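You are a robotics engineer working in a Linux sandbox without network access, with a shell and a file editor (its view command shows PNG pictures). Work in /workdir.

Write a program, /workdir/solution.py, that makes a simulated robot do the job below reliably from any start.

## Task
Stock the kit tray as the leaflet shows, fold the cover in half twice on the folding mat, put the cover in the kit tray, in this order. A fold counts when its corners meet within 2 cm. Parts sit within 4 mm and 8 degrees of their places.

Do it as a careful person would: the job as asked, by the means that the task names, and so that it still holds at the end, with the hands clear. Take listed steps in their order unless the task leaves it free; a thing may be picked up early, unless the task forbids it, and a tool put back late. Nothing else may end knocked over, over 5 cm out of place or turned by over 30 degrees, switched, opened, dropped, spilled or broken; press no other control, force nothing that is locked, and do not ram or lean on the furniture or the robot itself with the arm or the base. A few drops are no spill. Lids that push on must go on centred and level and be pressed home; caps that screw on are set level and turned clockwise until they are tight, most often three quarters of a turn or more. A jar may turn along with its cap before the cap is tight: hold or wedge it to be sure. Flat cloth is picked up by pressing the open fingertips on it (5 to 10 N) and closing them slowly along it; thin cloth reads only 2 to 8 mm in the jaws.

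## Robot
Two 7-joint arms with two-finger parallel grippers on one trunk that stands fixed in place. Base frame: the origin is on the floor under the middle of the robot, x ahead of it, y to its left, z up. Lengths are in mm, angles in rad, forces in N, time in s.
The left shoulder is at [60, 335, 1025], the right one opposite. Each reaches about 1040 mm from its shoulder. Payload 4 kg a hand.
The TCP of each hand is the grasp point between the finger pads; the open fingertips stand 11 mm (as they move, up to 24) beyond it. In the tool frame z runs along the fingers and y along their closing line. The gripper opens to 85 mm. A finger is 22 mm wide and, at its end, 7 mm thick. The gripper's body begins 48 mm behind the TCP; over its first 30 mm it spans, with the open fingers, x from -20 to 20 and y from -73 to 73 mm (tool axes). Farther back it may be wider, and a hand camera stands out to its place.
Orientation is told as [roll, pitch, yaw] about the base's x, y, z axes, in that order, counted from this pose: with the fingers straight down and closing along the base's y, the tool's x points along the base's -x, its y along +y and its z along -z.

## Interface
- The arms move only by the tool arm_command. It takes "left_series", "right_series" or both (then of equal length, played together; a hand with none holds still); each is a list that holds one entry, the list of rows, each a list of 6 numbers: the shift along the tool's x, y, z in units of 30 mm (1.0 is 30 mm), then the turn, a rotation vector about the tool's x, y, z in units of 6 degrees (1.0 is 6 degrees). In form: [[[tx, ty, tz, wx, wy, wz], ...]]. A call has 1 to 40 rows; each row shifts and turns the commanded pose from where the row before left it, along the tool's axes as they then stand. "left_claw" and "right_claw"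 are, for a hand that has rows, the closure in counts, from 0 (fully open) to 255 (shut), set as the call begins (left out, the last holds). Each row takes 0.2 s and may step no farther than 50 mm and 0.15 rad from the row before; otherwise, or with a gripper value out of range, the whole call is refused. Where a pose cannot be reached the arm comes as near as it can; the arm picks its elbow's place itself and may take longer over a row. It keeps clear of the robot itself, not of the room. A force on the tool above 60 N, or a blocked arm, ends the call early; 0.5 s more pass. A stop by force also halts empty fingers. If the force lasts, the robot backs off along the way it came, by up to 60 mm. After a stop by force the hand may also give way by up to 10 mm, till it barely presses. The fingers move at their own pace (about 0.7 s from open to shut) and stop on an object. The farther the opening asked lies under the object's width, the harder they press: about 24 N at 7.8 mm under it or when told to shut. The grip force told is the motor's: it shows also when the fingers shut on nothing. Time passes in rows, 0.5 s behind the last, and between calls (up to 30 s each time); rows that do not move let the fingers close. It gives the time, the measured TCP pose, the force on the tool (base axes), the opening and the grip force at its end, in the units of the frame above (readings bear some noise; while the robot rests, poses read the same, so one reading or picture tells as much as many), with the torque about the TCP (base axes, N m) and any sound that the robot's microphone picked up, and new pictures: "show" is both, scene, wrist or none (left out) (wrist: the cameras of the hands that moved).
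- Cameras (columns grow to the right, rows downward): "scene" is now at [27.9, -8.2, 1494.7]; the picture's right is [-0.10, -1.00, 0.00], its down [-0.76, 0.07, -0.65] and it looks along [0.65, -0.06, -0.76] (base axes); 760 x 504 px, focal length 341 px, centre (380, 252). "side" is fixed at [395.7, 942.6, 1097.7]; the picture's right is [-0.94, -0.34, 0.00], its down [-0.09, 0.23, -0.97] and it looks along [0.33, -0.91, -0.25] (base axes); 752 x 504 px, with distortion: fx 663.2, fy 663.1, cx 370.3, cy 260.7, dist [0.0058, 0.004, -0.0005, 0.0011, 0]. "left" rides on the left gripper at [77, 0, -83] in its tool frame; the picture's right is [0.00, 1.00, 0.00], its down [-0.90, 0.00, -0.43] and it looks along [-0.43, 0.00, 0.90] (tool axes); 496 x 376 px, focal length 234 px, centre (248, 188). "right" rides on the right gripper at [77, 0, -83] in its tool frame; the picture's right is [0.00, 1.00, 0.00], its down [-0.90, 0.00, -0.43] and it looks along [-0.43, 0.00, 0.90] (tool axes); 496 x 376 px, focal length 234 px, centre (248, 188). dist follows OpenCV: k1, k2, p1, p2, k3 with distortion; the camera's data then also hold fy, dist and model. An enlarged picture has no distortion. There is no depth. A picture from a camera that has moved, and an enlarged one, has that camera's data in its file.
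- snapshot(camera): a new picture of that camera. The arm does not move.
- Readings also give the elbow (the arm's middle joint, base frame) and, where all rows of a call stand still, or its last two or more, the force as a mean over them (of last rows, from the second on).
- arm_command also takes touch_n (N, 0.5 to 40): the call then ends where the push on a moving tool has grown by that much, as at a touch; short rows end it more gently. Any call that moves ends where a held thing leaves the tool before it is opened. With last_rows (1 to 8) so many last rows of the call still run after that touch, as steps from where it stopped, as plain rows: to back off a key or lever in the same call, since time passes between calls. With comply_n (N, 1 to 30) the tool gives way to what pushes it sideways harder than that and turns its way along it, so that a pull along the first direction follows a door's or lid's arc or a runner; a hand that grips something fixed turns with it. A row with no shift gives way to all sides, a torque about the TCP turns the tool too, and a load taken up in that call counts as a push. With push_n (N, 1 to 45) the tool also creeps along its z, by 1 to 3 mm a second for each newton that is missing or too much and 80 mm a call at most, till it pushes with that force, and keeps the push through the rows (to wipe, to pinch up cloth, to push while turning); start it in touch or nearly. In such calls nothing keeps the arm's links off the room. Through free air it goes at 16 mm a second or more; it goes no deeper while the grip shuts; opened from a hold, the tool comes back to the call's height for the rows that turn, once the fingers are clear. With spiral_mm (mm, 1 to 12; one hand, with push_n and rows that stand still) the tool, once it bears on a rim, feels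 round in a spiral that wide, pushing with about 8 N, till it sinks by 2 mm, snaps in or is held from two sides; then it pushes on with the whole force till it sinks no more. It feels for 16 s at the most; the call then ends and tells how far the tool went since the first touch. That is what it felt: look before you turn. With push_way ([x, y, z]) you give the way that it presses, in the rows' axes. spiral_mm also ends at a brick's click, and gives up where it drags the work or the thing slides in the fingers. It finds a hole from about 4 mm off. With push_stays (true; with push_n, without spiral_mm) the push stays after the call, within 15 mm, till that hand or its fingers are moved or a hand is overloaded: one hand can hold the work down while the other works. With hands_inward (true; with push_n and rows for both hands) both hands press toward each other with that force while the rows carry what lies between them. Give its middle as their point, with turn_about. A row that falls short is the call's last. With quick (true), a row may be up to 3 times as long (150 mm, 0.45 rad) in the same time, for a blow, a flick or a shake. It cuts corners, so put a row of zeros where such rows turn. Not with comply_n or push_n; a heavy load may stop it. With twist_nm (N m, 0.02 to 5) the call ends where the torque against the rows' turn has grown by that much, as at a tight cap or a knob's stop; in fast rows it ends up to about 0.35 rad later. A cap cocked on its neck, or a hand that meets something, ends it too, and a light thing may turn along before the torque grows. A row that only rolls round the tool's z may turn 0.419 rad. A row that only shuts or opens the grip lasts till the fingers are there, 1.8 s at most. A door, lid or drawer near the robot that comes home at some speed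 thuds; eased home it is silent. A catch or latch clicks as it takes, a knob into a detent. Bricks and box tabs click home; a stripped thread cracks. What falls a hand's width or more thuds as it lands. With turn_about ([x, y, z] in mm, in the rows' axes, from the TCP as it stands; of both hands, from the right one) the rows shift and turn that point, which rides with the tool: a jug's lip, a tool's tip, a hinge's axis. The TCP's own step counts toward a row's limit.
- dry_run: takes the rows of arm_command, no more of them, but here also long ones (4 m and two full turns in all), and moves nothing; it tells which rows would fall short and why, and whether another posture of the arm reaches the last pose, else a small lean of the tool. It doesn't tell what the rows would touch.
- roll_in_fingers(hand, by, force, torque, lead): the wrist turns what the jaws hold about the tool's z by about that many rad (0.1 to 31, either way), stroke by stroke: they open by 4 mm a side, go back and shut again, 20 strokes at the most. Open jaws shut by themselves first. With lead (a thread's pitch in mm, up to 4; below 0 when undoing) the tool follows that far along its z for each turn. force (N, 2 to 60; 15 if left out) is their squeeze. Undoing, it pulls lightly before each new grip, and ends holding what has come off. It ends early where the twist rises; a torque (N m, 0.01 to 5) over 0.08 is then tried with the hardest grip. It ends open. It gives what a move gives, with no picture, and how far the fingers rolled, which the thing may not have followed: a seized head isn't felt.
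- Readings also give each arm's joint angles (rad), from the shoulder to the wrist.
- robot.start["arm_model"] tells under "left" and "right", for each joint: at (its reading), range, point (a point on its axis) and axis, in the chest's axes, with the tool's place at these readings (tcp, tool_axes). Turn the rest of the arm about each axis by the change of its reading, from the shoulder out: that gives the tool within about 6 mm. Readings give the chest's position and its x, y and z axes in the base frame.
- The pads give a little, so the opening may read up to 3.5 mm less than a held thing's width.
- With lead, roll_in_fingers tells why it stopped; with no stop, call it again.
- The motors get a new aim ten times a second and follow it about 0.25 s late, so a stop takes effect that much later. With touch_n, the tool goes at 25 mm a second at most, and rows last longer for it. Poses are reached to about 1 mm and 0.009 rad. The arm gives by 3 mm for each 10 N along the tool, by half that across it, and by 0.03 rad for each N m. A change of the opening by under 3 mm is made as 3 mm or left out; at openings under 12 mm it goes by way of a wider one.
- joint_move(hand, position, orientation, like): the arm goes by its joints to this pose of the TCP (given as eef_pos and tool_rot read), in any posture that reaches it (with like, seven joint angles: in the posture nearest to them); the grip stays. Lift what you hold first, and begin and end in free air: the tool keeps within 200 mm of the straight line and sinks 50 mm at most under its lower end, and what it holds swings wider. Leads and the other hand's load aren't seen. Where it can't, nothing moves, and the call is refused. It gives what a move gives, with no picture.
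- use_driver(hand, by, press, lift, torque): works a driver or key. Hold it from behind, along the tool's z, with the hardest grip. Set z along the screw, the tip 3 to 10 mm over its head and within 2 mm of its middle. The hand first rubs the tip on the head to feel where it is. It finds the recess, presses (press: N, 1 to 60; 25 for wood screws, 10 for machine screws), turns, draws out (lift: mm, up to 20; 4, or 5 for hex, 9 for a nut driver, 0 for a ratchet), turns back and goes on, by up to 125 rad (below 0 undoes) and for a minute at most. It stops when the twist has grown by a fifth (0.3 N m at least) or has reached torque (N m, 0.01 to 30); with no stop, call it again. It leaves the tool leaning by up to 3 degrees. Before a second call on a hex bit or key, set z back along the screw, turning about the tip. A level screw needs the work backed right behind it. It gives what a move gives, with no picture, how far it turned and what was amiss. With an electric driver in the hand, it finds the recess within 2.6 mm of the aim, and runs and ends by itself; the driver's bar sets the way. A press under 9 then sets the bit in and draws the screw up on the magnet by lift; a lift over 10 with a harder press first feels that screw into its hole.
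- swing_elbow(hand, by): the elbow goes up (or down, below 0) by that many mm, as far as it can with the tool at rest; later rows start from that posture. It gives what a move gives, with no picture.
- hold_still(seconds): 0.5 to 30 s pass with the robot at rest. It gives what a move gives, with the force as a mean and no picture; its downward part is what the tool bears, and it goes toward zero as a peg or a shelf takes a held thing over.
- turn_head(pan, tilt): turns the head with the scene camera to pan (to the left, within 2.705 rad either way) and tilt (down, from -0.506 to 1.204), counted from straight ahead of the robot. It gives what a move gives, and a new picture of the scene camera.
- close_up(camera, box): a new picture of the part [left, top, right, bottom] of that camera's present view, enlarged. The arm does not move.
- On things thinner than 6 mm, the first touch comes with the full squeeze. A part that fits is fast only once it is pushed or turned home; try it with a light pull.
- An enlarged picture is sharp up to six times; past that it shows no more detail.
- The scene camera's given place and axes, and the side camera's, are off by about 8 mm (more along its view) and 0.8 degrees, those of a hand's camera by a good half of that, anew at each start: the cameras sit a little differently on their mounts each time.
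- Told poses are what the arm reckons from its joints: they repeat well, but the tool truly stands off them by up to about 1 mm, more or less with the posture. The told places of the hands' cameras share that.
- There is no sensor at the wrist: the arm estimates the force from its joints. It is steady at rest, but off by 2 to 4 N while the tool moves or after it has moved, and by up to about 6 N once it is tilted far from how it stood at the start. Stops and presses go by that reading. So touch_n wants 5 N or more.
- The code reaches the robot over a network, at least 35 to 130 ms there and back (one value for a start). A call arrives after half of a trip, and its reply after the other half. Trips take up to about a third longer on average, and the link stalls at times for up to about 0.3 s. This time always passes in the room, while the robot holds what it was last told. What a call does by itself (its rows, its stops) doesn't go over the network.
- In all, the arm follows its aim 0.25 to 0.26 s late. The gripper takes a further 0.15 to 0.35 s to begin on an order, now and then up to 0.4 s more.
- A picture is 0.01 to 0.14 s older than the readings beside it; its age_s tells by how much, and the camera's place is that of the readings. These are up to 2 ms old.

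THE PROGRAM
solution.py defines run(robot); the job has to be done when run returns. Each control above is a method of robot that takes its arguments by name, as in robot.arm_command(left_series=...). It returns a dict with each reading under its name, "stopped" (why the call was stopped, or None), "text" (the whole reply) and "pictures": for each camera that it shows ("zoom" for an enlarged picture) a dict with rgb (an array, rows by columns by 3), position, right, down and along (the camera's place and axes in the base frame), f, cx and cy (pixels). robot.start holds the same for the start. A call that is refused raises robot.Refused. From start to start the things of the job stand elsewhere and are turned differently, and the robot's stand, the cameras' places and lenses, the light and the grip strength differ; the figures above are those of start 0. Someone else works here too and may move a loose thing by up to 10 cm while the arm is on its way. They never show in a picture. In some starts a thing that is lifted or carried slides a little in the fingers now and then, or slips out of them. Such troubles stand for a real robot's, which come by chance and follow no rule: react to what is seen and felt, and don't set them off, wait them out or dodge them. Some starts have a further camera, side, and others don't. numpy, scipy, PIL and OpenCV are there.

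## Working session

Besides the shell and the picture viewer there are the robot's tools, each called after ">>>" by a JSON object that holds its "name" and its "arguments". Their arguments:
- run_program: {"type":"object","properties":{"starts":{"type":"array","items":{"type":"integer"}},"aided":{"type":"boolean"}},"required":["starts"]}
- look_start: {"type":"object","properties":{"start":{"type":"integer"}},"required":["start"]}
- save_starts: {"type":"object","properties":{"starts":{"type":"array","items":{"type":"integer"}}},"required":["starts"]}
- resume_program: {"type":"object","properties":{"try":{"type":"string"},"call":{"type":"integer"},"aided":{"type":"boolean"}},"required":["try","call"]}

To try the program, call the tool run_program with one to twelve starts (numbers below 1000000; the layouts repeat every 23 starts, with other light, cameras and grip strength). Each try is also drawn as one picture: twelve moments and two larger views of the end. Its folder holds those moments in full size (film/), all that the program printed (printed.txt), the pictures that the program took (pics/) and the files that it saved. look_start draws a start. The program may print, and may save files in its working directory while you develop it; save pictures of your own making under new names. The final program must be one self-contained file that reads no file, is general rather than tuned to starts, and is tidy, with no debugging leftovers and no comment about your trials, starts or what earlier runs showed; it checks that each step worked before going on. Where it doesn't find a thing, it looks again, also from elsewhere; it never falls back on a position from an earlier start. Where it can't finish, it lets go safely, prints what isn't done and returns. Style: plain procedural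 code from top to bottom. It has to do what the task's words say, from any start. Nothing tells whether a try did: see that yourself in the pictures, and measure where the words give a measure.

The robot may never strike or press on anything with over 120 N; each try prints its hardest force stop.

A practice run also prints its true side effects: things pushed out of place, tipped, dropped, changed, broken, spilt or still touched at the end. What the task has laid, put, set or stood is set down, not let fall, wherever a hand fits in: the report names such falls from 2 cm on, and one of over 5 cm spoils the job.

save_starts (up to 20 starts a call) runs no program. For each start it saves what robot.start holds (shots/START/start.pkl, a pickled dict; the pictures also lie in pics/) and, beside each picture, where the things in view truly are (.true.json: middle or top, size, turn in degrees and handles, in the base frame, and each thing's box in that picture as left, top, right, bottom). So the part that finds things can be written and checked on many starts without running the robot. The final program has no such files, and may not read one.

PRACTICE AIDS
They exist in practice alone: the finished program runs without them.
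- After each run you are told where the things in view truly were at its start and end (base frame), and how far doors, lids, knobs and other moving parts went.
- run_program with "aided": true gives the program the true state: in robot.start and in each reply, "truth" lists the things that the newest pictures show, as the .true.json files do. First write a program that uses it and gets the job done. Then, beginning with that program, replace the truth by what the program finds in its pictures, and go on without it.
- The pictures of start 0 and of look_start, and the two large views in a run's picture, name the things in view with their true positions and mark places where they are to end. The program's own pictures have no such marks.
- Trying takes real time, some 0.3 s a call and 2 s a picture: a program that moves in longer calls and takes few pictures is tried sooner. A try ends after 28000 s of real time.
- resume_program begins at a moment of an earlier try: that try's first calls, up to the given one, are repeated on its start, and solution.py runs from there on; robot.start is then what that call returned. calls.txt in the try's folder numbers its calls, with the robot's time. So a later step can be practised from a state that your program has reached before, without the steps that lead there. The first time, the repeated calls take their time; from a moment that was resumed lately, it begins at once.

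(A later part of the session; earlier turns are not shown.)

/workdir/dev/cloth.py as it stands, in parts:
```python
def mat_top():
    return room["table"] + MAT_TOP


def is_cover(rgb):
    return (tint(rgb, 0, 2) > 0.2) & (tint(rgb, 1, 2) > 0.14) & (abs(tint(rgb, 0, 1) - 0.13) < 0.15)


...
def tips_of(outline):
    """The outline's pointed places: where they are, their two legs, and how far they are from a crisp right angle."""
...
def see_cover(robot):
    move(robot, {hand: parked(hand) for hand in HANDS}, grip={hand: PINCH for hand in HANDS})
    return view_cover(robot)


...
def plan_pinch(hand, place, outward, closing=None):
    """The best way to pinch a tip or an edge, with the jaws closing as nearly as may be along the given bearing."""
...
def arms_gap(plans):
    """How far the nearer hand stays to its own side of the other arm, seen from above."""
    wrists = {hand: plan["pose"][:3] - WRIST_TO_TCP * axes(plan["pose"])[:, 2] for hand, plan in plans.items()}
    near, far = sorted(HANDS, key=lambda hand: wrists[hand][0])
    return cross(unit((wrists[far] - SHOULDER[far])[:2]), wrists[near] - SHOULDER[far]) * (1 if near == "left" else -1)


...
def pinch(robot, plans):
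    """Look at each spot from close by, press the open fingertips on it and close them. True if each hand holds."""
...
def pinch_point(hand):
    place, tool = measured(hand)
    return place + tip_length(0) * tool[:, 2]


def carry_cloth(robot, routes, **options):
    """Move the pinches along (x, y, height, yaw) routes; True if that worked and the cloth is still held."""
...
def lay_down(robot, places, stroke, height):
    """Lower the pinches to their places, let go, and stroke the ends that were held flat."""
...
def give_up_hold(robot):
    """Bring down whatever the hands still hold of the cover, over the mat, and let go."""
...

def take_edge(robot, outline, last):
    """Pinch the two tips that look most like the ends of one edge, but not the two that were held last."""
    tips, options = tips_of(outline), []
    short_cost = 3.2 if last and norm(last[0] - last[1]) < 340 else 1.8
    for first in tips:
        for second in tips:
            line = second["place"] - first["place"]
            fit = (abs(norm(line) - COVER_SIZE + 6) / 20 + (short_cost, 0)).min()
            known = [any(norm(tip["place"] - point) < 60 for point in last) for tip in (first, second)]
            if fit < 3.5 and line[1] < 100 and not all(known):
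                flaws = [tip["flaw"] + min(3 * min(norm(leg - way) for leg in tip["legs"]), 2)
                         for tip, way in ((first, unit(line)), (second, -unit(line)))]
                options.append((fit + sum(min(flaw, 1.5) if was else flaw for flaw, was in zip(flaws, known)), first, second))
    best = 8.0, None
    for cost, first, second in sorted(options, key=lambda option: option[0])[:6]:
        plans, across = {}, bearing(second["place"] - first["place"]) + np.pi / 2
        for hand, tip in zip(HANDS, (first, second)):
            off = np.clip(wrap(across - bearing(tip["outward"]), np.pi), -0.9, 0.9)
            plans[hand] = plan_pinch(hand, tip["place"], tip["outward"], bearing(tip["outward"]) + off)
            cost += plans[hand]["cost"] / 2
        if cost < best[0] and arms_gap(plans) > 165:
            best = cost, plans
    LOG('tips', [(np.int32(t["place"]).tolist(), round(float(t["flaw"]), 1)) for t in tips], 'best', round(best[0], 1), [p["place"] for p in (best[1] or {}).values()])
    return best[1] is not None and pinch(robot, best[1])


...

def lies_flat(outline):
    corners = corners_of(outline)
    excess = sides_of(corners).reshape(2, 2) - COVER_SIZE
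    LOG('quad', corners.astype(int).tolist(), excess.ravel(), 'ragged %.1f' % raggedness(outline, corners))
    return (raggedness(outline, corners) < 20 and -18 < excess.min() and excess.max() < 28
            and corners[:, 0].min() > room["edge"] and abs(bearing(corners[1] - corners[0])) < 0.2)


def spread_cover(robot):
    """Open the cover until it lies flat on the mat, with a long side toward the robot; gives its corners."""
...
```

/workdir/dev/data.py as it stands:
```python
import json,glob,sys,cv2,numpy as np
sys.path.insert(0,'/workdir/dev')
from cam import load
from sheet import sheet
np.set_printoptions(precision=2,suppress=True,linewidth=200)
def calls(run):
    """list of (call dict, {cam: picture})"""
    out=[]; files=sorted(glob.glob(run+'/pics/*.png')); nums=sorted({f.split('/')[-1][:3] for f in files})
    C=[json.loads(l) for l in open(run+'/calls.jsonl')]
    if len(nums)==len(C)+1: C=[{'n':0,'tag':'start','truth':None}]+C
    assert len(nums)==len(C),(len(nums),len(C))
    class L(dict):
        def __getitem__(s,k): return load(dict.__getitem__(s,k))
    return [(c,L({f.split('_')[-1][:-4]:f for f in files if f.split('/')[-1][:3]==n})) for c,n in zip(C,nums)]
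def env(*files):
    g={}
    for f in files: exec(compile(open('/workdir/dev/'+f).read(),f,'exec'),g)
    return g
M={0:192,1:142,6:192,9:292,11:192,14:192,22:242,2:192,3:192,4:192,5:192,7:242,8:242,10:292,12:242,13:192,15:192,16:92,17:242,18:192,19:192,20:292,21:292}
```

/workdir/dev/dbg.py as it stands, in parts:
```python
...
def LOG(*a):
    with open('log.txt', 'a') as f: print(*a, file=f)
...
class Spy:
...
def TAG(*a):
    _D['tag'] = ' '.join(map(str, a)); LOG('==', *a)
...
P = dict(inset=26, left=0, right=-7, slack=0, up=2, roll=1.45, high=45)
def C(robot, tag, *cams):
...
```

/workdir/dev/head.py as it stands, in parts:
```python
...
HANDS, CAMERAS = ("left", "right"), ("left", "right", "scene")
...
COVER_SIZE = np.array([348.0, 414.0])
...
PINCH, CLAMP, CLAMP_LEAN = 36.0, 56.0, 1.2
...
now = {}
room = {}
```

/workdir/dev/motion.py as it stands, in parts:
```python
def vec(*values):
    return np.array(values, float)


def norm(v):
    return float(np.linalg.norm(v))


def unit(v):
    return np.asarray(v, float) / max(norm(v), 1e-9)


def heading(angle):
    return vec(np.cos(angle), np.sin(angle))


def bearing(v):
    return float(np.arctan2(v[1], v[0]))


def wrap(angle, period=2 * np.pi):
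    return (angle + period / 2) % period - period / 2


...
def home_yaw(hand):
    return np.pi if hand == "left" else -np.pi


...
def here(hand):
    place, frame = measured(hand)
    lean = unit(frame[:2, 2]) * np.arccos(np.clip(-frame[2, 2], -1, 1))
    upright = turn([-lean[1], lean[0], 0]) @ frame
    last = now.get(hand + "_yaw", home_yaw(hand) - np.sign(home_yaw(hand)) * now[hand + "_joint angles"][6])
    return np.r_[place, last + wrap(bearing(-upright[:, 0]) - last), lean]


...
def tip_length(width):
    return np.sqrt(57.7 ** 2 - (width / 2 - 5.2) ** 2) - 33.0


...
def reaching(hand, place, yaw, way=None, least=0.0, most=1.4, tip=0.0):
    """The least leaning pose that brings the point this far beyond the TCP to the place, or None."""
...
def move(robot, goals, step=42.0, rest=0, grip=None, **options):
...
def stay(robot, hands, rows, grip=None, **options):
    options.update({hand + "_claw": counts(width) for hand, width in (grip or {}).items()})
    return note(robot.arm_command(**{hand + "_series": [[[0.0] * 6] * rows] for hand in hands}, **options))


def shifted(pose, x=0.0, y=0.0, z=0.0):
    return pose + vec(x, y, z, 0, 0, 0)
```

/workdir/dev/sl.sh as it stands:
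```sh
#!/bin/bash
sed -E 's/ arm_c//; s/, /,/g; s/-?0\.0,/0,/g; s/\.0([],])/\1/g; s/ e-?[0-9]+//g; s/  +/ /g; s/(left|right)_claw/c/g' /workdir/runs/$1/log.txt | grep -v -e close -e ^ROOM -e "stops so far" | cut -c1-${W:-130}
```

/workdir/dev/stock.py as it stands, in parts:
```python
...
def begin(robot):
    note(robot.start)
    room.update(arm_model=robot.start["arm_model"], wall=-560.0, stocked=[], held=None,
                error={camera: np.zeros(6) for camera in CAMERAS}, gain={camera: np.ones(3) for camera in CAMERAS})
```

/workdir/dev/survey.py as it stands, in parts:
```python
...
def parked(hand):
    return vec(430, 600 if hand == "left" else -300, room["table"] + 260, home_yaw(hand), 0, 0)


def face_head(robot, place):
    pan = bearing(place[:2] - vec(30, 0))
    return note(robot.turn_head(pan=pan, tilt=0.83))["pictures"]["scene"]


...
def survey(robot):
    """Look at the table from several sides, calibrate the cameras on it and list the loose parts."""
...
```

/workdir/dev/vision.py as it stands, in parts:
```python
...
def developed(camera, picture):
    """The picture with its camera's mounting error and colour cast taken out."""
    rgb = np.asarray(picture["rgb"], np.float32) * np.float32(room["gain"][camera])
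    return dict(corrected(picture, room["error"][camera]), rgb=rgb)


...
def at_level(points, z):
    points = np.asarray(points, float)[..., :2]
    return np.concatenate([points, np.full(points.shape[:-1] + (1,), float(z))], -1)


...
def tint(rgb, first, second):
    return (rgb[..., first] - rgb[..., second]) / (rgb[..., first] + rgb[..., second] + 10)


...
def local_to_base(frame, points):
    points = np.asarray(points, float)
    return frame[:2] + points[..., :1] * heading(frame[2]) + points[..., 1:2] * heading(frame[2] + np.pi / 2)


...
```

```bash
cd /workdir; for s in 27 28 32; do echo "--- $s"; W=220 dev/sl.sh 036_start$s | sed -n '/== spread 0/,$p' | grep -E '^(quad|width|tips|edge.*None|no reach| !)' | grep -v 'changed by as much' | sed -E 's/array//g; s/\.[0-9]+( ?[],])/\1/g' | cut -c1-150; done
```

```text
--- 27
quad [[483,223],[742,134],[840,193],[684,336]] [ -74.05 -300.26 -136.94 -183] ragged 37.4
width 495.3397636449327
quad [[701,62],[875,-60],[905,430],[705,551]] [-135.15 78.04 -114. 74] ragged 123.3
tips [([638,207],3.0),([872,-43],3.0),([921,436],2.3),([866,457],1.3),([635,240],3.0)] best 7.0 [([638,207]),([872,-43])]
width 320.1656076425933
quad [[538,84],[954,97],[953,440],[531,438]] [ 67.58 -70.45 73.39 -59 ] ragged 9.4
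tips [([541,83],0.2),([951,111],1.9),([953,442],0.6),([536,439],0.5)] best 3.6 [([536 ,439]),([541, 83])]
width 324.4524180171762
quad [[538,75],[952,101],[941,446],[520,432]] [ 66.56 -68.17 73.56 -56] ragged 13.6
tips [([551,81],1.4),([956,101],0.4),([955,450],1.4),([522,434],0.3)] best 5.3 [([522,434]),([551, 81])]
width 320.2518504865907
quad [[513,94],[937,92],[940,438],[520,450]] [ 76.18 -68.49 71.99 -58] ragged 6.8
tips [([521,92],0.3),([937,97],1.2),([940,441],0.7),([523,448],0.6)] best 3.9 [([523,448]),([521, 92])]
width 322.5746762028309
quad [[525,82],[942,100],[938,443],[515,440]] [ 69.52 -70.87 74.6 -55] ragged 10.3
tips [([537,86],1.4),([948,96],0.6),([945,445],1.1),([521,442],0.2)] best 5.2 [([521,442]),([537, 86])]
width 319.3661319366755
quad [[521,80],[942,93],[939,438],[517,438]] [ 73.39 -68.6 74.11 -55] ragged 8.8
width 519.3244713910681
quad [[646,58],[887,-106],[920,430],[819,409]] [ -56.4 123.91 -245.46 -22] ragged 56.1
tips [([870,-94],2.1),([897,-72],2.6),([915,427],3.0),([639,169],1.3)] best 6.0 [([639,169]),([870,-94])]
width 319.9335453108953
quad [[506,135],[916,101],[933,446],[532,488]] [ 62.92 -68.69 55.5 -60 ] ragged 10.2
tips [([518,139],1.8),([919,101],2.1),([940,441],1.3),([535,489],0.4)] best 6.1 [([535,490. ]),([518,139])]
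width 321.4778970969836
--- 28
quad [[577,319],[697,49],[797,329],[626,420]] [ -52.34 -117.05 -153.99 -301] ragged 75.5
width 447.953156078223
quad [[583,120],[871,-112],[862,434],[707,295]] [ 22.56 132.85 -139.76 -199] ragged 29.8
tips [([857,-82],1.1),([879,414],2.9),([610,209],3.0),([581,118],0.1)] best 7.8 [([610,209]),([857,-82])]
width 385.3367064845903
quad [[527,216],[886,-32],[874,362],[511,337]] [ 89.24 -18.51 15.43 -291] ragged 16.9
tips [([546,182],2.5),([876,-19],2.3),([876,364],0.7),([520,338],1.1)] best 6.0 [([546,182]),([876,-19])]
width 396.6245361949691
quad [[551,152],[886,-73],[875,353],[752,436]] [ 56.94 12.98 -199.39 -66] ragged 34.5
tips [([919,-10],3.0),([887,345],1.1),([753,429],1.7),([554,153],0.2)] best 4.3 [([753,429 ]),([554,153 ])]
width 301.07113727605724
quad [[510,97],[914,106],[939,444],[513,452]] [ 56.06 -75.16 78.41 -58] ragged 14.7
tips [([523,104],1.1),([932,106],1.1),([934,436],1.1),([515,451],0.1)] best 4.7 [([515 ,451]),([523,104])]
width 314.8182959981741
quad [[512,90],[933,93],[937,439],[512,443]] [ 72.94 -68.2 76.24 -60] ragged 7.6
tips [([519,90],0.4),([931,98],1.3),([931,441],0.7),([524,440],1.2)] best 5.0 [([524,440]),([519, 90])]
width 313.56906828921854
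quad [[531,76],[945,105],[930,451],[509,432]] [ 67.17 -68.32 73.29 -57] ragged 7.6
width 522.7412982482597
quad [[638,32],[878,-84],[870,458],[754,424]] [ -81.4 128.77 -227.46 -5] ragged 60.3
tips [([622,150],2.0),([885,-73],3.0),([869,456],3.0),([641,223],3.0)] best 5.2 [([869,456]),([622,150])]
width 388.56146734128686
quad [[511,-28],[868,-54],[903,343],[558,382]] [ 9.04 -14.53 -0.99 -0] ragged 22.1
tips [([521,-20],0.9),([846,-52],2.5),([872,-36],2.7),([871,352],1.5),([568,376],0.9)] best 2.9 [([568,376]),([521 ,-20])]
width 368.9458539100029
--- 32
quad [[593,210],[862,167],[801,365],[629,374]] [ -74.98 -206.44 -175.53 -246] ragged 48.5
width 412.03477272828934
quad [[518,265],[863,-7],[855,436],[774,516]] [ 91.86 29.58 -234.22 -54] ragged 24.8
tips [([867,13],2.4),([876,441],3.0),([779,514],0.2),([536,263],0.7)] best 3.2 [([536,263. ]),([867, 13])]
quad [[526,258],[859,-17],[865,419],[758,513]] [ 84.79 23.21 -205.38 -69 ] ragged 19.2
tips [([838,-1],3.0),([884,419],1.6),([761,511],0.3),([547,275],1.6)] best 5.3 [([761,511]),([547 ,275])]
width 291.4020502662114
quad [[512,86],[922,82],[940,428],[520,438]] [ 62.98 -67.01 72.2 -61 ] ragged 19.1
tips [([517,83],0.5),([943,97],1.3),([939,429],0.8),([531,437],1.1)] best 4.6 [([531 ,437]),([517, 83 ])]
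width 317.67678423204035
quad [[524,105],[942,102],[942,449],[527,463]] [ 70.35 -66.63 67.52 -56] ragged 6.7
tips [([530,111],0.8),([938,105],1.5),([942,452],0.9),([531,463],0.1)] best 4.0 [([531,463]),([530,111])]
width 322.13927988649857
quad [[519,82],[941,94],[935,444],[516,436]] [ 74.11 -63.67 70.65 -59] ragged 6.7
tips [([525,83],0.4),([940,100],1.6),([936,447],0.6),([529,436],1.4)] best 5.0 [([529,436]),([525, 83])]
width 317.3859911668304
quad [[521,105],[941,101],[945,449],[527,463]] [ 71.99 -66.83 69.34 -56] ragged 7.8
tips [([536,107],1.7),([936,100],1.0),([940,454],1.0),([530,467],0.6)] best 5.0 [([530,467]),([536,107])]
width 320.810501502387
quad [[521,79],[939,96],[935,442],[514,434]] [ 70.09 -68.2 72.86 -59] ragged 7.5
width 495.3415237049906
quad [[840,-8],[891,-12],[903,519],[602,272]] [-297.48 118.78 41.65 -45] ragged 23.7
tips [([890,-5],1.0),([887,492],1.4),([615,262],1.8)] best 6.2 [([615,262]),([890, -5])]
width 335.5696512646167
```

```bash
cd /workdir/dev; cat > t_side.py <<'E'
import numpy as np
src=''.join(open(f).read() for f in 'head.py motion.py dbg.py vision.py survey.py stock.py cloth.py fold.py'.split())
exec(src)
room.update(table=740., mat=vec(718,192,0))
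for a,b in (((541,83),(951,111)),((520,83),(930,100)),((930,440),(520,440))):
    a,b=vec(*a),vec(*b); mid=vec(740,270)
    plans={}; across=bearing(b-a)+np.pi/2
    for hand,p in zip(HANDS,(a,b)):
        out=unit(np.sign(p-mid)); off=np.clip(wrap(across-bearing(out),np.pi),-.9,.9)
        plans[hand]=plan_pinch(hand,p,out,bearing(out)+off); print(hand,plans[hand]['cost'],plans[hand]['pose'])
    if all(p['pose'] is not None for p in plans.values()): print(arms_gap(plans))
E
python t_side.py; cd ..; for s in 39 43 26; do echo "--- $s"; W=220 dev/sl.sh 036_start$s | sed -n '/== spread 0/,$p' | grep -E '^(quad|width|tips|edge.*None|no reach| !|== fold|C along|C quad)' | grep -v 'changed by as much' | sed -E 's/array//g; s/\.[0-9]+( ?[],])/\1/g' | cut -c1-150; done
```

```text
left 0.0 [554.35  92.93 765.26   3.21   0.     0.  ]
right inf None
left 0.0 [533.62  92.57 765.26   3.18   0.     0.  ]
right inf None
left 0.6900000000000001 [911.67 431.   767.73   3.14   0.46  -0.  ]
right 1.62 [521.02 429.79 767.    -2.54   0.56   0.38]
54.97209667437052
--- 39
quad [[513,-3],[821,-13],[714,180],[531,194]] [ -39.87 -193.05 -164.7 -215 ] ragged 41.9
width 509.2234174213469
quad [[828,-123],[895,-166],[858,374],[602,91]] [-268.51 128.59 34.5 -102] ragged 25.5
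tips [([631,59],3.0),([917,-161],2.7),([883,332],2.0),([856,355],1.4),([624,107],2.7)] best 6.8 [([856,355]),([624,107])]
width 303.5700961727028
quad [[504,43],[926,52],[914,392],[504,398]] [ 74.58 -74.42 62.58 -59] ragged 15.6
tips [([509,57],1.5),([922,51],0.7),([929,397],0.7),([508,398],0.3)] best 5.2 [([508,398]),([509, 57])]
width 316.0079299623531
quad [[514,32],[938,42],[927,386],[511,386]] [ 76.41 -69.79 67.73 -59] ragged 6.9
tips [([522,32],0.4),([939,41],0.4),([929,389],0.4),([512,388],0.4)] best 3.7 [([512,388]),([522, 32])]
width 317.9806045669803
quad [[510,51],[929,46],[937,392],[514,405]] [ 70.73 -67.35 74.58 -59] ragged 8.4
tips [([514,51],0.5),([938,46],0.8),([930,396],0.7),([517,405],0.4)] best 3.8 [([517,405]),([514, 51])]
width 321.2982434004223
quad [[516,39],[934,49],[932,393],[513,393]] [ 70.3 -70.4 70.99 -60] ragged 5.8
tips [([522,40],0.3),([937,48],0.3),([932,397],0.5),([517,399],0.7)] best 3.9 [([517,399]),([522, 40])]
width 320.17868145180614
quad [[509,62],[923,47],[940,388],[522,414]] [ 66.15 -71.96 70.08 -61] ragged 13.6
width 521.0339382603603
quad [[848,-175],[884,-162],[892,392],[597,116]] [-309.25 141.9 56.04 -28] ragged 36.0
tips [([903,-144],2.1),([900,301],1.9),([856,357],0.4),([598,115],0.6)] best 3.9 [([856,357]),([598,115])]
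width 313.7240425643039
quad [[510,22],[922,51],[908,393],[512,377]] [ 64.92 -71.45 47.62 -59] ragged 22.0
tips [([517,51],1.8),([947,52],1.5),([902,392],1.5),([509,381],1.6)] best 8.0 []
width 474.40270373554876
--- 43
quad [[701,265],[820,368],[712,507],[481,395]] [-190.07 -237.4 -92.01 -158] ragged 55.9
width 513.6286280286296
quad [[559,214],[846,9],[845,506],[708,429]] [ 5.37 83.32 -190.59 -152] ragged 18.6
tips [([846,14],1.3),([862,511],2.7),([637,348],3.0),([559,217],0.4)] best 4.8 [([559 ,217]),([846, 14])]
width 317.8753476279124
quad [[496,120],[906,96],[932,439],[516,472]] [ 62.67 -70.45 69.16 -61] ragged 12.6
tips [([502,118],0.5),([913,98],1.4),([939,444],0.9),([517,470],0.2)] best 5.2 [([518. ,470]),([502,118])]
width 329.81305069243234
quad [[498,112],[905,98],[940,441],[516,465]] [ 59.6 -69.39 76.12 -60] ragged 10.4
tips [([502,113],0.4),([917,97],0.6),([938,445],0.5),([520,469],0.4)] best 5.2 [([520 ,469]),([502,113])]
width 321.5370746733528
quad [[517,92],[922,96],[935,440],[513,445]] [ 57.05 -69.98 74.17 -60] ragged 15.4
tips [([521,90],0.2),([935,104],2.1),([939,445],0.7),([517,447],0.3)] best 3.3 [([517,447]),([521, 90])]
width 324.9454057701752
quad [[520,84],[939,98],[934,443],[514,437]] [ 70.95 -68.38 71.99 -60] ragged 6.2
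tips [([523,84],0.4),([938,96],0.3),([934,447],0.5),([519,442],0.3)] best 3.4 [([519,442]),([523, 84])]
width 324.6983362911651
quad [[521,88],[936,98],[932,442],[513,442]] [ 67.47 -70.19 70.87 -59] ragged 8.3
 ! stopped in row 20 (left hand): the held thing left the tool; the commanded pose is now the measured one
quad [[533,-130],[781,75],[760,265],[453,-66]] [ -24.84 -223.29 103.36 -311] ragged 72.8
edge left [656.14 -34] None
quad [[536,-123],[779,88],[761,265],[449,-70]] [ -25.84 -235.94 110.59 -312] ragged 73.1
edge left [723.64 19 ] None
--- 26
quad [[625,130],[857,164],[780,348],[612,372]] [-113.29 -214.52 -178.1 -171] ragged 33.1
width 373.09025507505993
quad [[754,-86],[906,-9],[928,374],[601,233]] [-177.93 -28.78 8.52 -59] ragged 19.4
tips [([756,-74],1.0),([924,-3],0.8),([942,348],2.9),([603,233],0.1)] best 3.7 [([603,233]),([756,-74])]
width 328.6959485584751
quad [[515,99],[926,99],[934,444],[517,451]] [ 63.45 -68.84 68.48 -62] ragged 8.7
tips [([521,95],0.2),([931,98],0.6),([938,449],0.7),([521,450],0.5)] best 3.6 [([521,450]),([521, 95])]
width 320.8887989634
quad [[540,75],[959,102],[937,445],[516,428]] [ 71.61 -70.61 73.35 -60 ] ragged 9.4
tips [([545,73],0.3),([955,100],0.5),([944,422],1.8),([916,448],2.1),([520,430],0.2)] best 8.0 []
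width 509.87094601189324
quad [[815,-80],[879,-40],[950,496],[609,251]] [-272.83 128.39 71.67 -22] ragged 53.1
tips [([834,-73],3.0),([908,-17],1.7),([944,363],1.8),([891,445],1.4),([606,248],0.4)] best 3.1 [([606,248]),([834,-73])]
width 377.59647185998523
quad [[556,-75],[902,-39],[874,359],[516,336]] [ 0.17 -13.91 10.11 0] ragged 13.2
== fold 1
C along [698.55 312] 0.08 [-178.5 182]
C along [726.73 -21] 0.08 [-172.5 165]
C quad [[460,-85],[477,116],[565,392],[464,395]] [ 28.51 -124. -72.44 66] ragged 106.7
quad [[460,-104],[478,146],[590,391],[464,395]] [ -96.56 -144.33 -221.79 86] ragged 100.7
width 429.49264671295083
quad [[588,69],[887,-43],[881,397],[715,452]] [ -28.31 27.48 -173.43 -10] ragged 11.1
tips [([882,-47],3.0),([885,395],3.0),([725,448],1.2),([589,77],0.6)] best 2.8 [([725,448]),([589, 77])]
width 370.16780901948164
quad [[520,-51],[875,-47],[877,360],[520,360]] [ 7.02 -6.06 9.75 -2] ragged 9.8
== fold 1
C along [698.87 324] 0.01 [-178.5 179]
C along [697.74 -13] 0.01 [-174. 179.]
C quad [[419,-4813],[476,250],[767,391],[463,399]] [4890.56 -91.11 129.67 4798] ragged 3365.0
```

```bash
cd /workdir; for s in 29 30 34 47 26; do echo "--- $s"; W=220 dev/sl.sh 036_start$s | sed -n '/== spread 0/,$p' | grep -E '^(quad|width|C (flat|strip|gripped|packet|gathered|low|in|MODE))' | sed -E 's/array//g; s/\.[0-9]+( ?[],])/\1/g; s/width ([0-9]+).*/w\1/; s/^quad .*\]\] /q/' | cut -c1-150 | awk '/^C/{print; next}{printf "%s ", $0}'; done; cat dev/t_pick.py
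```

```text
--- 29
q[-182.92 -191.69 -124.19 -208] ragged 26.8 q[ -92.16 -292.48 -19.28 -265] ragged 42.0 q[ 36.43 -239.58 -88.4 -251] ragged 73.0 w521 q[-128.82 116.95 -242.76 -8] ragged 77.6 w311 q[ -2.39 -94.2 -106.36 -49] ragged 36.0 w375 q[ 9.97 -10.01 8.56 -2] ragged 7.6 C flat #265 36.4 36.4 [[867,365,758],[871,-34,746],[520,-48,743],[522,367,743]] [345,351,399,415,531,539]
C strip #283 36.4 35.6 [[485,400,726],[483,-8,748],[473,-17,747],[471,395,739]] [13,19,403,408,412,417]
C gripped #296 2.0 2.3 [[478,394,736],[492,-2,749],[483,-11,749],[479,386,743]] [10,12,388,396,397,405]
C packet #312 36.0 36.4 [[690,173,746],[683,157,745],[681,161,743],[686,155,750]] [4,6,10,15,17,18]
C gathered #322 36.0 7.2 [[691,172,747],[683,156,745],[681,161,743],[688,153,751]] [5,8,13,15,18,19]
C low #324 36.0 6.8 [[696,132,747],[686,122,745],[683,128,743],[693,113,752]] [7,13,14,14,19,20]
C in #326 36.0 6.8 [[731,-272,751],[722,-278,747],[720,-271,745],[728,-291,753]] [7,11,12,15,19,22]
--- 30
q[-142.04 -253.09 -178.5 -211] ragged 21.9 w420 q[ 615.91 -10.41 -104.42 188] ragged 417.9 w487 q[ -26.84 46.98 -264.76 -32] ragged 23.8 w384 q[ -3.56 -24.13 -69.24 0] ragged 27.6 w380 q[ 1.37 -15.66 9.68 -0] ragged 12.9 C flat #270 35.6 35.9 [[525,428,743],[521,12,744],[871,11,749],[866,400,763]] [342,350,389,416,519,541]
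C strip #288 36.9 36.4 [[477,450,734],[473,36,738],[479,33,737],[478,445,733]] [5,6,409,412,414,417]
C gripped #301 2.3 2.3 [[482,442,741],[478,43,743],[481,37,740],[478,441,737]] [5,7,398,399,404,405]
C packet #317 36.4 36.4 [[697,223,750],[691,212,743],[700,226,743],[700,224,745]] [2,5,8,14,15,16]
C gathered #327 36.4 3.9 [[698,218,750],[691,212,743],[700,225,743],[700,222,745]] [3,6,10,11,13,15]
C low #329 36.4 3.6 [[707,178,750],[698,177,743],[708,190,743],[708,187,745]] [3,10,11,13,14,16]
C in #331 36.4 3.6 [[734,-223,752],[727,-218,745],[735,-213,746],[738,-215,748]] [4,9,9,11,11,11]
--- 34
q[-197.25 -249.59 -118.39 -114] ragged 54.8 w484 q[ -94.16 145.08 -104.82 -169] ragged 64.7 w312 q[ 62.51 -72.01 69.63 -62] ragged 12.4 w325 q[ 63.43 -67.72 69.17 -60] ragged 11.1 w384 q[ 3.94 -10.43 1.51 1] ragged 12.0 C flat #224 36.4 35.5 [[857,-19,749],[884,368,752],[537,390,750],[529,-24,743]] [328,347,387,414,519,528]
C strip #246 36.4 36.4 [[487,-3,735],[482,394,750],[469,392,750],[487,-20,742]] [13,18,395,397,412,414]
C gripped #259 2.0 2.4 [[487,-1,734],[487,391,751],[477,384,754],[492,-14,742]] [12,16,385,392,398,405]
C packet #275 36.0 36.4 [[711,152,750],[698,162,762],[687,146,773],[707,163,744]] [13,20,20,22,33,39]
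C gathered #285 36.0 7.1 [[711,152,750],[698,162,762],[687,146,773],[707,163,744]] [13,20,20,22,33,39]
C low #287 36.0 6.5 [[707,108,750],[693,111,763],[682,96,772],[703,122,745]] [15,19,20,23,35,42]
C in #289 36.0 6.5 [[732,-290,753],[718,-290,766],[708,-303,775],[731,-274,750]] [16,18,19,26,35,44]
--- 47
q[-144.94 -284.1 -184.34 -173] ragged 41.4 w318 q[ 31.71 -62.33 -103.26 -149] ragged 42.7 w351 q[ -8.87 -36.39 7.58 1] ragged 21.4 w382 q[ 9.7 -10.67 11.37 1] ragged 9.6 C flat #212 36.0 36.4 [[522,-99,747],[527,315,754],[874,316,752],[865,-91,757]] [343,347,407,414,528,544]
C strip #230 36.4 36.0 [[471,-66,746],[474,344,743],[477,352,736],[482,-65,731]] [11,18,409,410,417,418]
C gripped #243 2.0 10.8 [[476,-57,747],[481,336,753],[479,346,742],[480,-58,731]] [15,16,393,394,403,404]
C packet #259 36.0 36.4 [[689,115,745],[698,116,760],[697,128,747],[690,110,746]] [5,15,17,17,17,19]
C gathered #269 36.0 4.4 [[689,114,745],[697,115,760],[696,127,747],[689,109,746]] [5,14,17,17,17,19]
C low #271 36.0 3.2 [[688,83,746],[695,69,761],[694,87,751],[689,78,747]] [5,8,11,17,20,21]
C in #273 36.0 3.2 [[718,-307,748],[723,-333,763],[722,-313,754],[718,-318,750]] [7,9,11,20,21,30]
--- 26
q[-113.29 -214.52 -178.1 -171] ragged 33.1 w373 q[-177.93 -28.78 8.52 -59] ragged 19.4 w328 q[ 63.45 -68.84 68.48 -62] ragged 8.7 w320 q[ 71.61 -70.61 73.35 -60 ] ragged 9.4 w509 q[-272.83 128.39 71.67 -22] ragged 53.1 w377 q[ 0.17 -13.91 10.11 0] ragged 13.2 C flat #272 36.0 36.0 [[557,-74,752],[521,333,743],[873,363,743],[877,-16,760]] [325,353,379,408,498,539]
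C strip #290 36.4 36.4 [[473,-17,757],[479,388,735],[477,398,735],[487,-13,741]] [10,21,401,405,411,415]
q[ -96.56 -144.33 -221.79 86] ragged 100.7 w429 q[ -28.31 27.48 -173.43 -10] ragged 11.1 w370 q[ 7.02 -6.06 9.75 -2] ragged 9.8 C flat #341 36.0 36.4 [[523,-52,751],[524,357,743],[874,359,754],[866,-36,758]] [343,350,395,409,521,540]
C strip #359 35.5 36.4 [[473,-17,750],[481,389,732],[484,400,726],[484,-8,733]] [12,22,397,406,408,417]
# usage: t_pick.py cols scale run:n:cam ...
from data import *
F=[];L=[];cache={}
for a in sys.argv[3:]:
    r,ns,cam=a.split(':')
    if r not in cache: cache[r]={c['n']:(c,p) for c,p in calls('/workdir/runs/'+r)}
    lo,hi=(map(int,ns.split('-')) if '-' in ns else (int(ns),int(ns)))
    for n in range(lo,hi+1):
        if n in cache[r]:
            c,p=cache[r][n]
            for k in p:
                if k[0] in cam: F.append(dict.__getitem__(p,k)); L.append('%s #%d %s %s'%(r[9:],n,k[0],c['tag']))
F=[cv2.imread(f) for f in F]; F=[cv2.resize(f,(500,int(500*f.shape[0]/f.shape[1])),interpolation=cv2.INTER_AREA) for f in F]
print(len(F)); sheet(F,'/tmp/a.png',int(sys.argv[1]),float(sys.argv[2]),labels=L)
```

```bash
cd /workdir/dev; python t_pick.py 4 0.8 036_start26:290-290:z 036_start26:359-359:z 036_start34:224-224:z 036_start34:246-246:z 036_start34:275-275:z 036_start47:212-212:z 036_start47:230-230:z 036_start47:259-259:z 036_start29:265-265:z 036_start29:283-283:z 036_start29:312-312:z 036_start29:326-326:z
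```

```text
12
```

View /tmp/a.png

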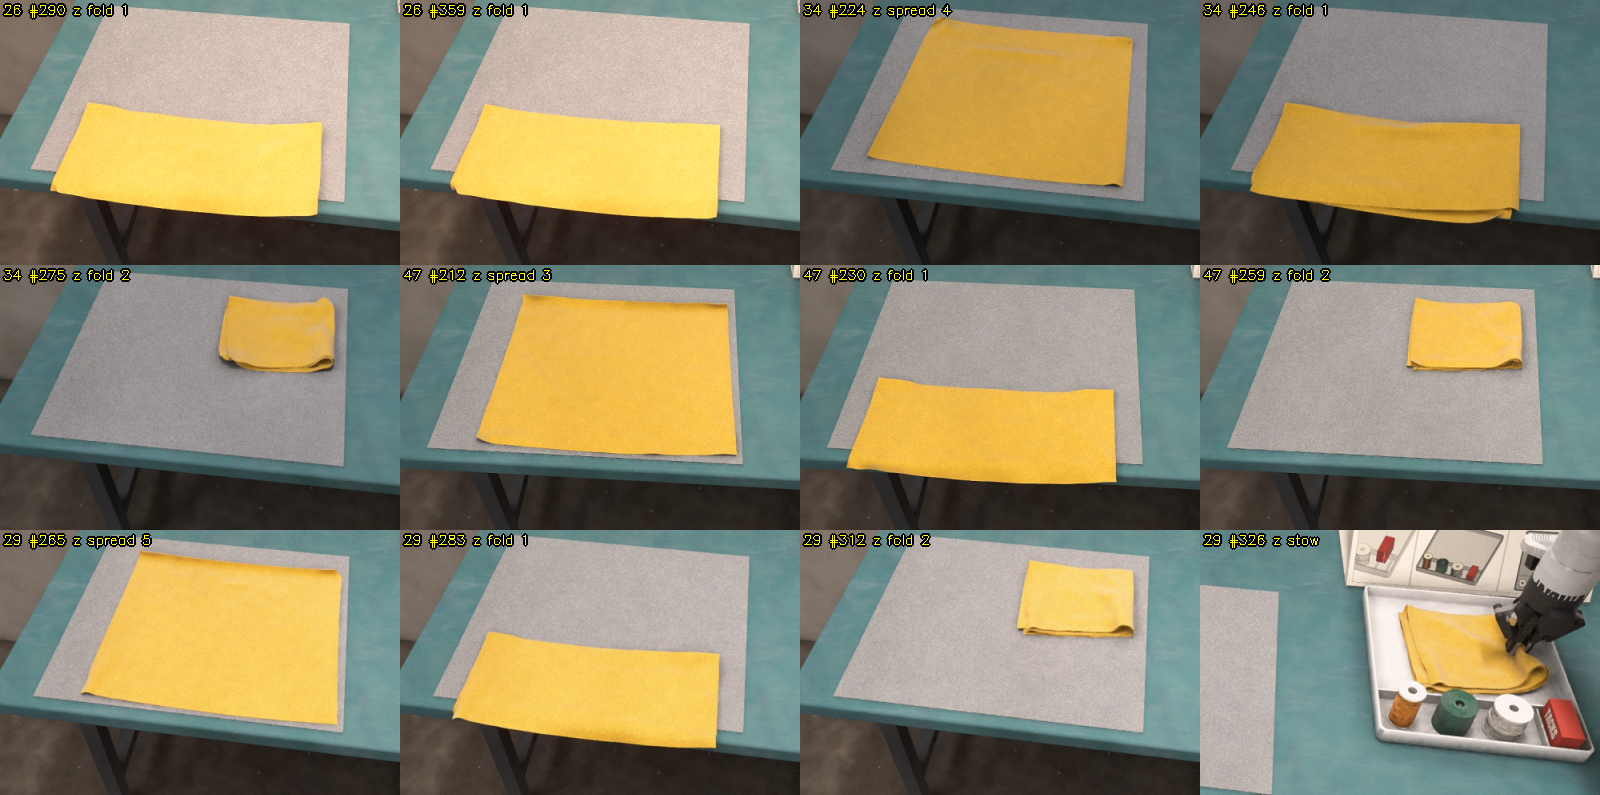

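```bash
cd /workdir
W=220 dev/sl.sh 036_start29 | awk '/^#2(4[0-9]|5[0-9]|6[0-9]|7[0-2]) /{p=1} /^#273 /{p=0} p' | sed -E 's/ r\[[^]]*\]//g; s/ F\[[^]]*\]//g' | cut -c1-140
```

```text
#240 376.6 33 |l [868.9,428,797.2] w2.3 |r [861.7,104.7,788.1] w2.3
 cover [[689,486,741],[576,149,750],[874,94,765],[855,445,755]] 0.64 802.0
#241 378.0 3 |l [890.9,425.3,778.4] w2.3 |r [883.9,105.6,781.2] w2.3
 cover [[699,486,741],[598,139,750],[899,96,759],[876,443,761]] 0.65 786.0
laid [array([900.48,426.26,755.91]),array([899.12,113.75,763.87])]
#242 379.8 3 c=183 c=183 |l [890.7,425.1,779.3] w24.5 |r [884,105.4,781.5] w24.5
 cover [[699,486,741],[598,139,749],[909,100,745],[879,440,751]] 0.67 784.0
#243 381.4 4 |l [924.3,424.3,778.1] w24.5 |r [918.7,105.8,781.3] w24.5
 cover [[700,487,741],[598,139,750],[922,99,745],[900,436,748]] 0.69 776.0
#244 383.2 2 |l [923.8,424.2,853.8] w24.5 |r [919.9,105.7,853] w24.5
 cover [[700,487,741],[598,139,749],[909,99,745],[894,436,755]] 0.68 776.0
== spread 4
#245 388.6 19 c=147 c=147 |l [430.5,601,1001.6] w36.4 |r [429.9,-300.6,997.5] w36.4
quad [[575,138],[918,98],[932,417],[699,481]] [ -2.39 -94.2 -106.36 -49.13] ragged 36.0
tips [([598,138],0.4),([931,102],1.1),([967,403],2.2),([697,485],0.5)] best 4.0 [array([697.8 ,485.46]),array([598.71,138.07])]
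#247 392.6 15 c=147 c=147 |l [702.5,469.7,855.8] w36.4 |r [610.2,150.5,856.6] w36.4
edge left [697.8 485.46] [700.8 485.46]
#249 394.0 3 |l [705.5,468.8,772.5] w36.4
 cover [[700,487,741],[598,139,749],[909,99,745],[894,436,754]] 0.68 776.0
#250 396.0 7 push_n=6.2 |l [708.8,468.6,763.2] w37.3
 cover [[700,487,741],[598,139,749],[909,99,745],[894,436,755]] 0.68 776.0
#251 398.1 4 push_n=6.2 c=255 |l [710,468.3,765.1] w2.3
 cover [[714,484,741],[598,139,749],[909,99,745],[881,437,756]] 0.67 777.0
edge right [598.71 138.07] [597.71 137.07]
#253 400.2 3 |r [608.2,150.3,773.6] w36.4
#254 402.2 7 push_n=8.7 |r [611.1,150,765.8] w36.7
 cover [[714,484,741],[598,139,750],[909,99,745],[881,437,756]] 0.67 777.0
#255 404.2 4 push_n=8.7 c=255 |r [613.8,151.1,768.2] w2.3
 cover [[714,484,741],[614,155,755],[894,97,745],[881,435,760]] 0.66 778.0
#256 407.6 14 |l [569.4,314.9,1182.9] w2.3 |r [564.5,9.4,1180.5] w2.3
 cover [[570,331,1158],[566,13,1167],[564,-42,837],[629,326,841]] 0.19 1172.0
#257 412.0 40 touch_n=5 |l [568,355.9,1184.4] w2.3 |r [564.9,-33.6,1183.5] w2.3
 ! stopped in row 18 (right hand): the force on the tool changed by as much as was asked; the commanded pose now lies on the row's line,as f
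 cover [[569,372,1160],[566,-30,1170],[575,-45,836],[588,351,837]] 0.05 1174.0
width 375.13369225331655
#258 419.4 29 |l [818.9,352.5,797.1] w2.3 |r [813,-34.5,793.5] w2.3
 cover [[822,369,773],[816,-30,781],[498,-43,741],[503,369,743]] 0.92 787.0
#259 421.5 4 |l [840.7,348.4,777.6] w2.3 |r [837.8,-30.1,780.1] w2.3
 cover [[845,365,754],[842,-26,768],[520,-48,743],[522,367,743]] 0.94 768.0
laid [array([846.09,348.47,753.74]),array([846.2 ,-26.74,757.37])]
#260 423.4 3 c=183 c=183 |l [840.7,348.5,777.3] w24.5 |r [837.8,-30.1,780.3] w24.5
 cover [[838,361,759],[855,-32,764],[520,-48,743],[522,367,743]] 0.95 764.0
#261 424.9 4 |l [874.5,348.8,777.5] w24.5 |r [871.5,-30.6,779.4] w24.5
 cover [[875,364,755],[873,-35,743],[520,-48,743],[522,367,743]] 0.97 755.0
#262 426.7 2 |l [873.3,347.9,855.9] w24.5 |r [869.8,-31.5,853.8] w24.5
 cover [[867,365,758],[871,-34,746],[520,-48,743],[522,367,743]] 0.96 758.0
== spread 5
#263 431.3 16 c=147 c=147 |l [430,597.2,999.7] w36.4 |r [429.9,-300.5,1000.5] w36.4
quad [[515,-45],[873,-41],[875,362],[519,366]] [ 9.97 -10.01 8.56 -2.33] ragged 7.6
C flat #265 36.4 36.4 [[867,365,758],[871,-34,746],[520,-48,743],[522,367,743]] [345,351,399,415,531,539]
== fold 1
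#266 436.5 14 c=147 c=147 |l [696.7,343.8,925.9] w36.4 |r [694.2,-21.9,924.4] w36.4
C along [697.39 328.03] -0.0 [-176.5 177.5]
C along [694.42 -7.79] -0.0 [-175.5 178.5]
#269 438.3 5 c=147 |l [698.6,340.5,775] w36.4
#270 440.4 7 push_n=7.2 |l [699.4,341.1,766.3] w36.4
#271 446.6 4 push_n=7.2 c=255 |l [700.5,341,767.6] w2.3
 cover [[851,371,759],[871,-34,746],[519,-43,743],[540,370,743]] 0.93 759.0
#272 449.0 5 c=147 |r [696.1,-21,776.1] w36.4
```

```bash
cd /workdir/dev; python - <<'E'
def sub(f,a,b):
    s=open(f).read(); assert s.count(a)>=1,(f,a); open(f,'w').write(s.replace(a,b)) 
c='cloth.py'
sub(c,'(abs(tint(rgb, 0, 1) - 0.13) < 0.15)','(abs(tint(rgb, 0, 1) - 0.09) < 0.19)')
s=open(c).read()
i=s.index('def take_edge'); j=s.index('def lies_flat')
s=s[:i]+'''def edge_doubt(first, second, last):
    """How unlike the two ends of a long edge these tips look, given the two places that were held last."""
    line, span = second["place"] - first["place"], norm(last[0] - last[1]) if last else 0
    known = [any(norm(tip["place"] - point) < 60 for point in last) for tip in (first, second)]
    flaws = [tip["flaw"] + min(3 * min(norm(leg - way) for leg in tip["legs"]), 2)
             for tip, way in ((first, unit(line)), (second, -unit(line)))]
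    fit = (abs(norm(line) - COVER_SIZE + 6) / 20 + (3.2 if span < 340 and last else 1.8, 0)).min()
    if span > 465 and any(known):
        fit, flaws = np.clip((span / 2 + 30 - abs(line[1])) / 12, 0, 5), [first["flaw"], second["flaw"]]
    if all(known) or line[1] > 100 or not 300 < norm(line) < 470:
        return np.inf
    return fit + sum(min(flaw, 1.5) if was else flaw for flaw, was in zip(flaws, known))


def take_edge(robot, outline, last):
    """Pinch the two tips that look most like the ends of one edge, but not the two that were held last."""
    tips, best = tips_of(outline), (8.5, None)
    options = [(edge_doubt(first, second, last), first, second) for first in tips for second in tips]
    for cost, first, second in sorted(options, key=lambda option: option[0])[:6]:
        plans, across = {}, bearing(second["place"] - first["place"]) + np.pi / 2
        for hand, tip in zip(HANDS, (first, second)):
            off = np.clip(wrap(across - bearing(tip["outward"]), np.pi), -0.9, 0.9)
            plans[hand] = plan_pinch(hand, tip["place"], tip["outward"], bearing(tip["outward"]) + off)
            cost += plans[hand]["cost"] / 2
        if cost < best[0] and arms_gap(plans) > 165:
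            best = cost, plans
    LOG('tips', [(np.int32(t["place"]).tolist(), round(float(t["flaw"]), 1)) for t in tips], 'best', round(best[0], 1), [p["place"] for p in (best[1] or {}).values()])
    return best[1] is not None and pinch(robot, best[1])


def lay_out(robot, square):
    """Draw the cover taut between the hands and drag it up over the table's near edge onto the mat.

    Held by a short side, it is laid askew, so that a long side can be taken next.
    """
    points = {hand: pinch_point(hand)[:2] for hand in HANDS}
    line = points["left"] - points["right"]
    yaws = {hand: here(hand)[3] + wrap(np.pi / 2 - bearing(line)) for hand in HANDS}
    yaws = {hand: yaw + square * wrap(np.pi / 2 - yaw, np.pi) for hand, yaw in yaws.items()}
    yaws = {hand: home_yaw(hand) + np.clip(yaw - home_yaw(hand), -2.2, 2.2) for hand, yaw in yaws.items()}
    lane = vec(room["edge"] + 19, min(room["mat"][1] - 30, 215), 0)

    def abreast(width, *points):
        return {hand: [(*local_to_base(lane, (x, side * width / 2)), height, yaws[hand] + lane[2]) for x, height in points]
                for hand, side in zip(HANDS, (1, -1))}

    routes = {hand: [(*points[hand] - side * 10 * unit(line), 110, here(hand)[3])] + route
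              for (hand, route), side in zip(abreast(max(norm(line) - 25, 200), (60, 420)).items(), (1, -1))}
    if not carry_cloth(robot, routes, rest=2):
        return None
    carry_cloth(robot, abreast(535, (60, 420)), step=3, touch_n=5)
    width = norm(pinch_point("left") - pinch_point("right")) - P.get('ease', 12)
    LOG('width', width)
    if not all(map(grips_cloth, HANDS)):
        return None
    front, far = -110, 338
    if 280 < width < 340:
        lane, front, far = vec(room["edge"] + 72, min(room["mat"][1] + 140, 290), -0.35), -205, 401
    elif width > 430:
        lane[1] += 25
    kind, high = P['lay'] if width < 430 else ('low', 0)
    places = {hand: vec(*route[0][:2]) for hand, route in abreast(width, (far, 0)).items()}
    if kind == 'low':
        carry_cloth(robot, abreast(width, (front, 420), (front, 110), (far - 130, 60), (far - 25, 28)), step=35)
        return list(places.values()) if all(map(grips_cloth, HANDS)) and lay_down(robot, places, 36 * heading(lane[2]), 5) else None
    if kind == 'high':
        end = far - 8 - 0.33 * high
        if not carry_cloth(robot, abreast(width, (front, 420), (front, high + 40), (end, high)), step=35):
            return None
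        C(robot, 'held', 'right')
        carry_cloth(robot, abreast(width, (end + 4, high), (end + 8, high), (end + 30, high + 5)), step=5, grip={hand: PINCH for hand in HANDS})
        return list(places.values())
    route = ((390, 400), (390, 330), (300, 255), (150, 125), (50, 40), (15, 15))
    goals = {hand: [reaching(hand, at_level(p[:2], mat_top() + p[2]), p[3], heading(0), least=lean, tip=tip_length(0))
                    for p, lean in zip(r, (high, high, high, high, 0.8, 0.7))] for hand, r in abreast(width, *route).items()}
    if any(p is None for g in goals.values() for p in g):
        LOG('no reach'); return None
    move(robot, goals, step=30)
    C(robot, 'held', 'right')
    stay(robot, HANDS, 3, grip={hand: 24 for hand in HANDS})
    move(robot, {hand: [shifted(here(hand), x=-30, z=10), shifted(here(hand), x=-40, z=90)] for hand in HANDS}, step=15)
    return []


'''+s[j:]
open(c,'w').write(s)
E
sed -i "s/^P = dict(.*/P = dict(inset=26, left=0.5, right=-4, slack=0, up=2, roll=1.45, bite=57, lay=('low', 0))/" dbg.py
cat > exp8.py <<'E'


def run(robot):
    robot = Spy(robot); begin(robot)
    k = int(abs(now['left_eef_pos'][1] * 10 + now['right_eef_pos'][2] * 10))
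    V = [('high', 70), ('high', 120), ('toward', 0.9), ('high', 45)]
    try:
        survey(robot)
        move(robot, {hand: parked(hand) for hand in HANDS})
        room['edge'] = 489.0
        room["scene"] = developed("scene", face_head(robot, room["mat"][:2] - vec(0, 100)))
        LOG('ROOM', {k: v for k, v in room.items() if k not in ('arm_model', 'scene')})
        P['lay'] = V[k % 2]
        spread_cover(robot)
        C(robot, 'flat %s%s' % P['lay'])
        for n in range(4):
            P['lay'] = V[(k + n + 1) % 4]
            TAG('%s%s' % P['lay'])
            if not take_edge(robot, see_cover(robot), []) or lay_out(robot, True) is None:
                give_up_hold(robot); print('failed', n); continue
            lies_flat(see_cover(robot)); C(robot, 'flat %s%s' % P['lay'])
    except RuntimeError as e:
        print('not done', e)
E
cd ..; dev/mk.sh dev/head.py dev/motion.py dev/dbg.py dev/vision.py dev/survey.py dev/stock.py dev/cloth.py dev/fold.py dev/exp8.py
```

```text
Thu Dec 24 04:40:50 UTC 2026
```

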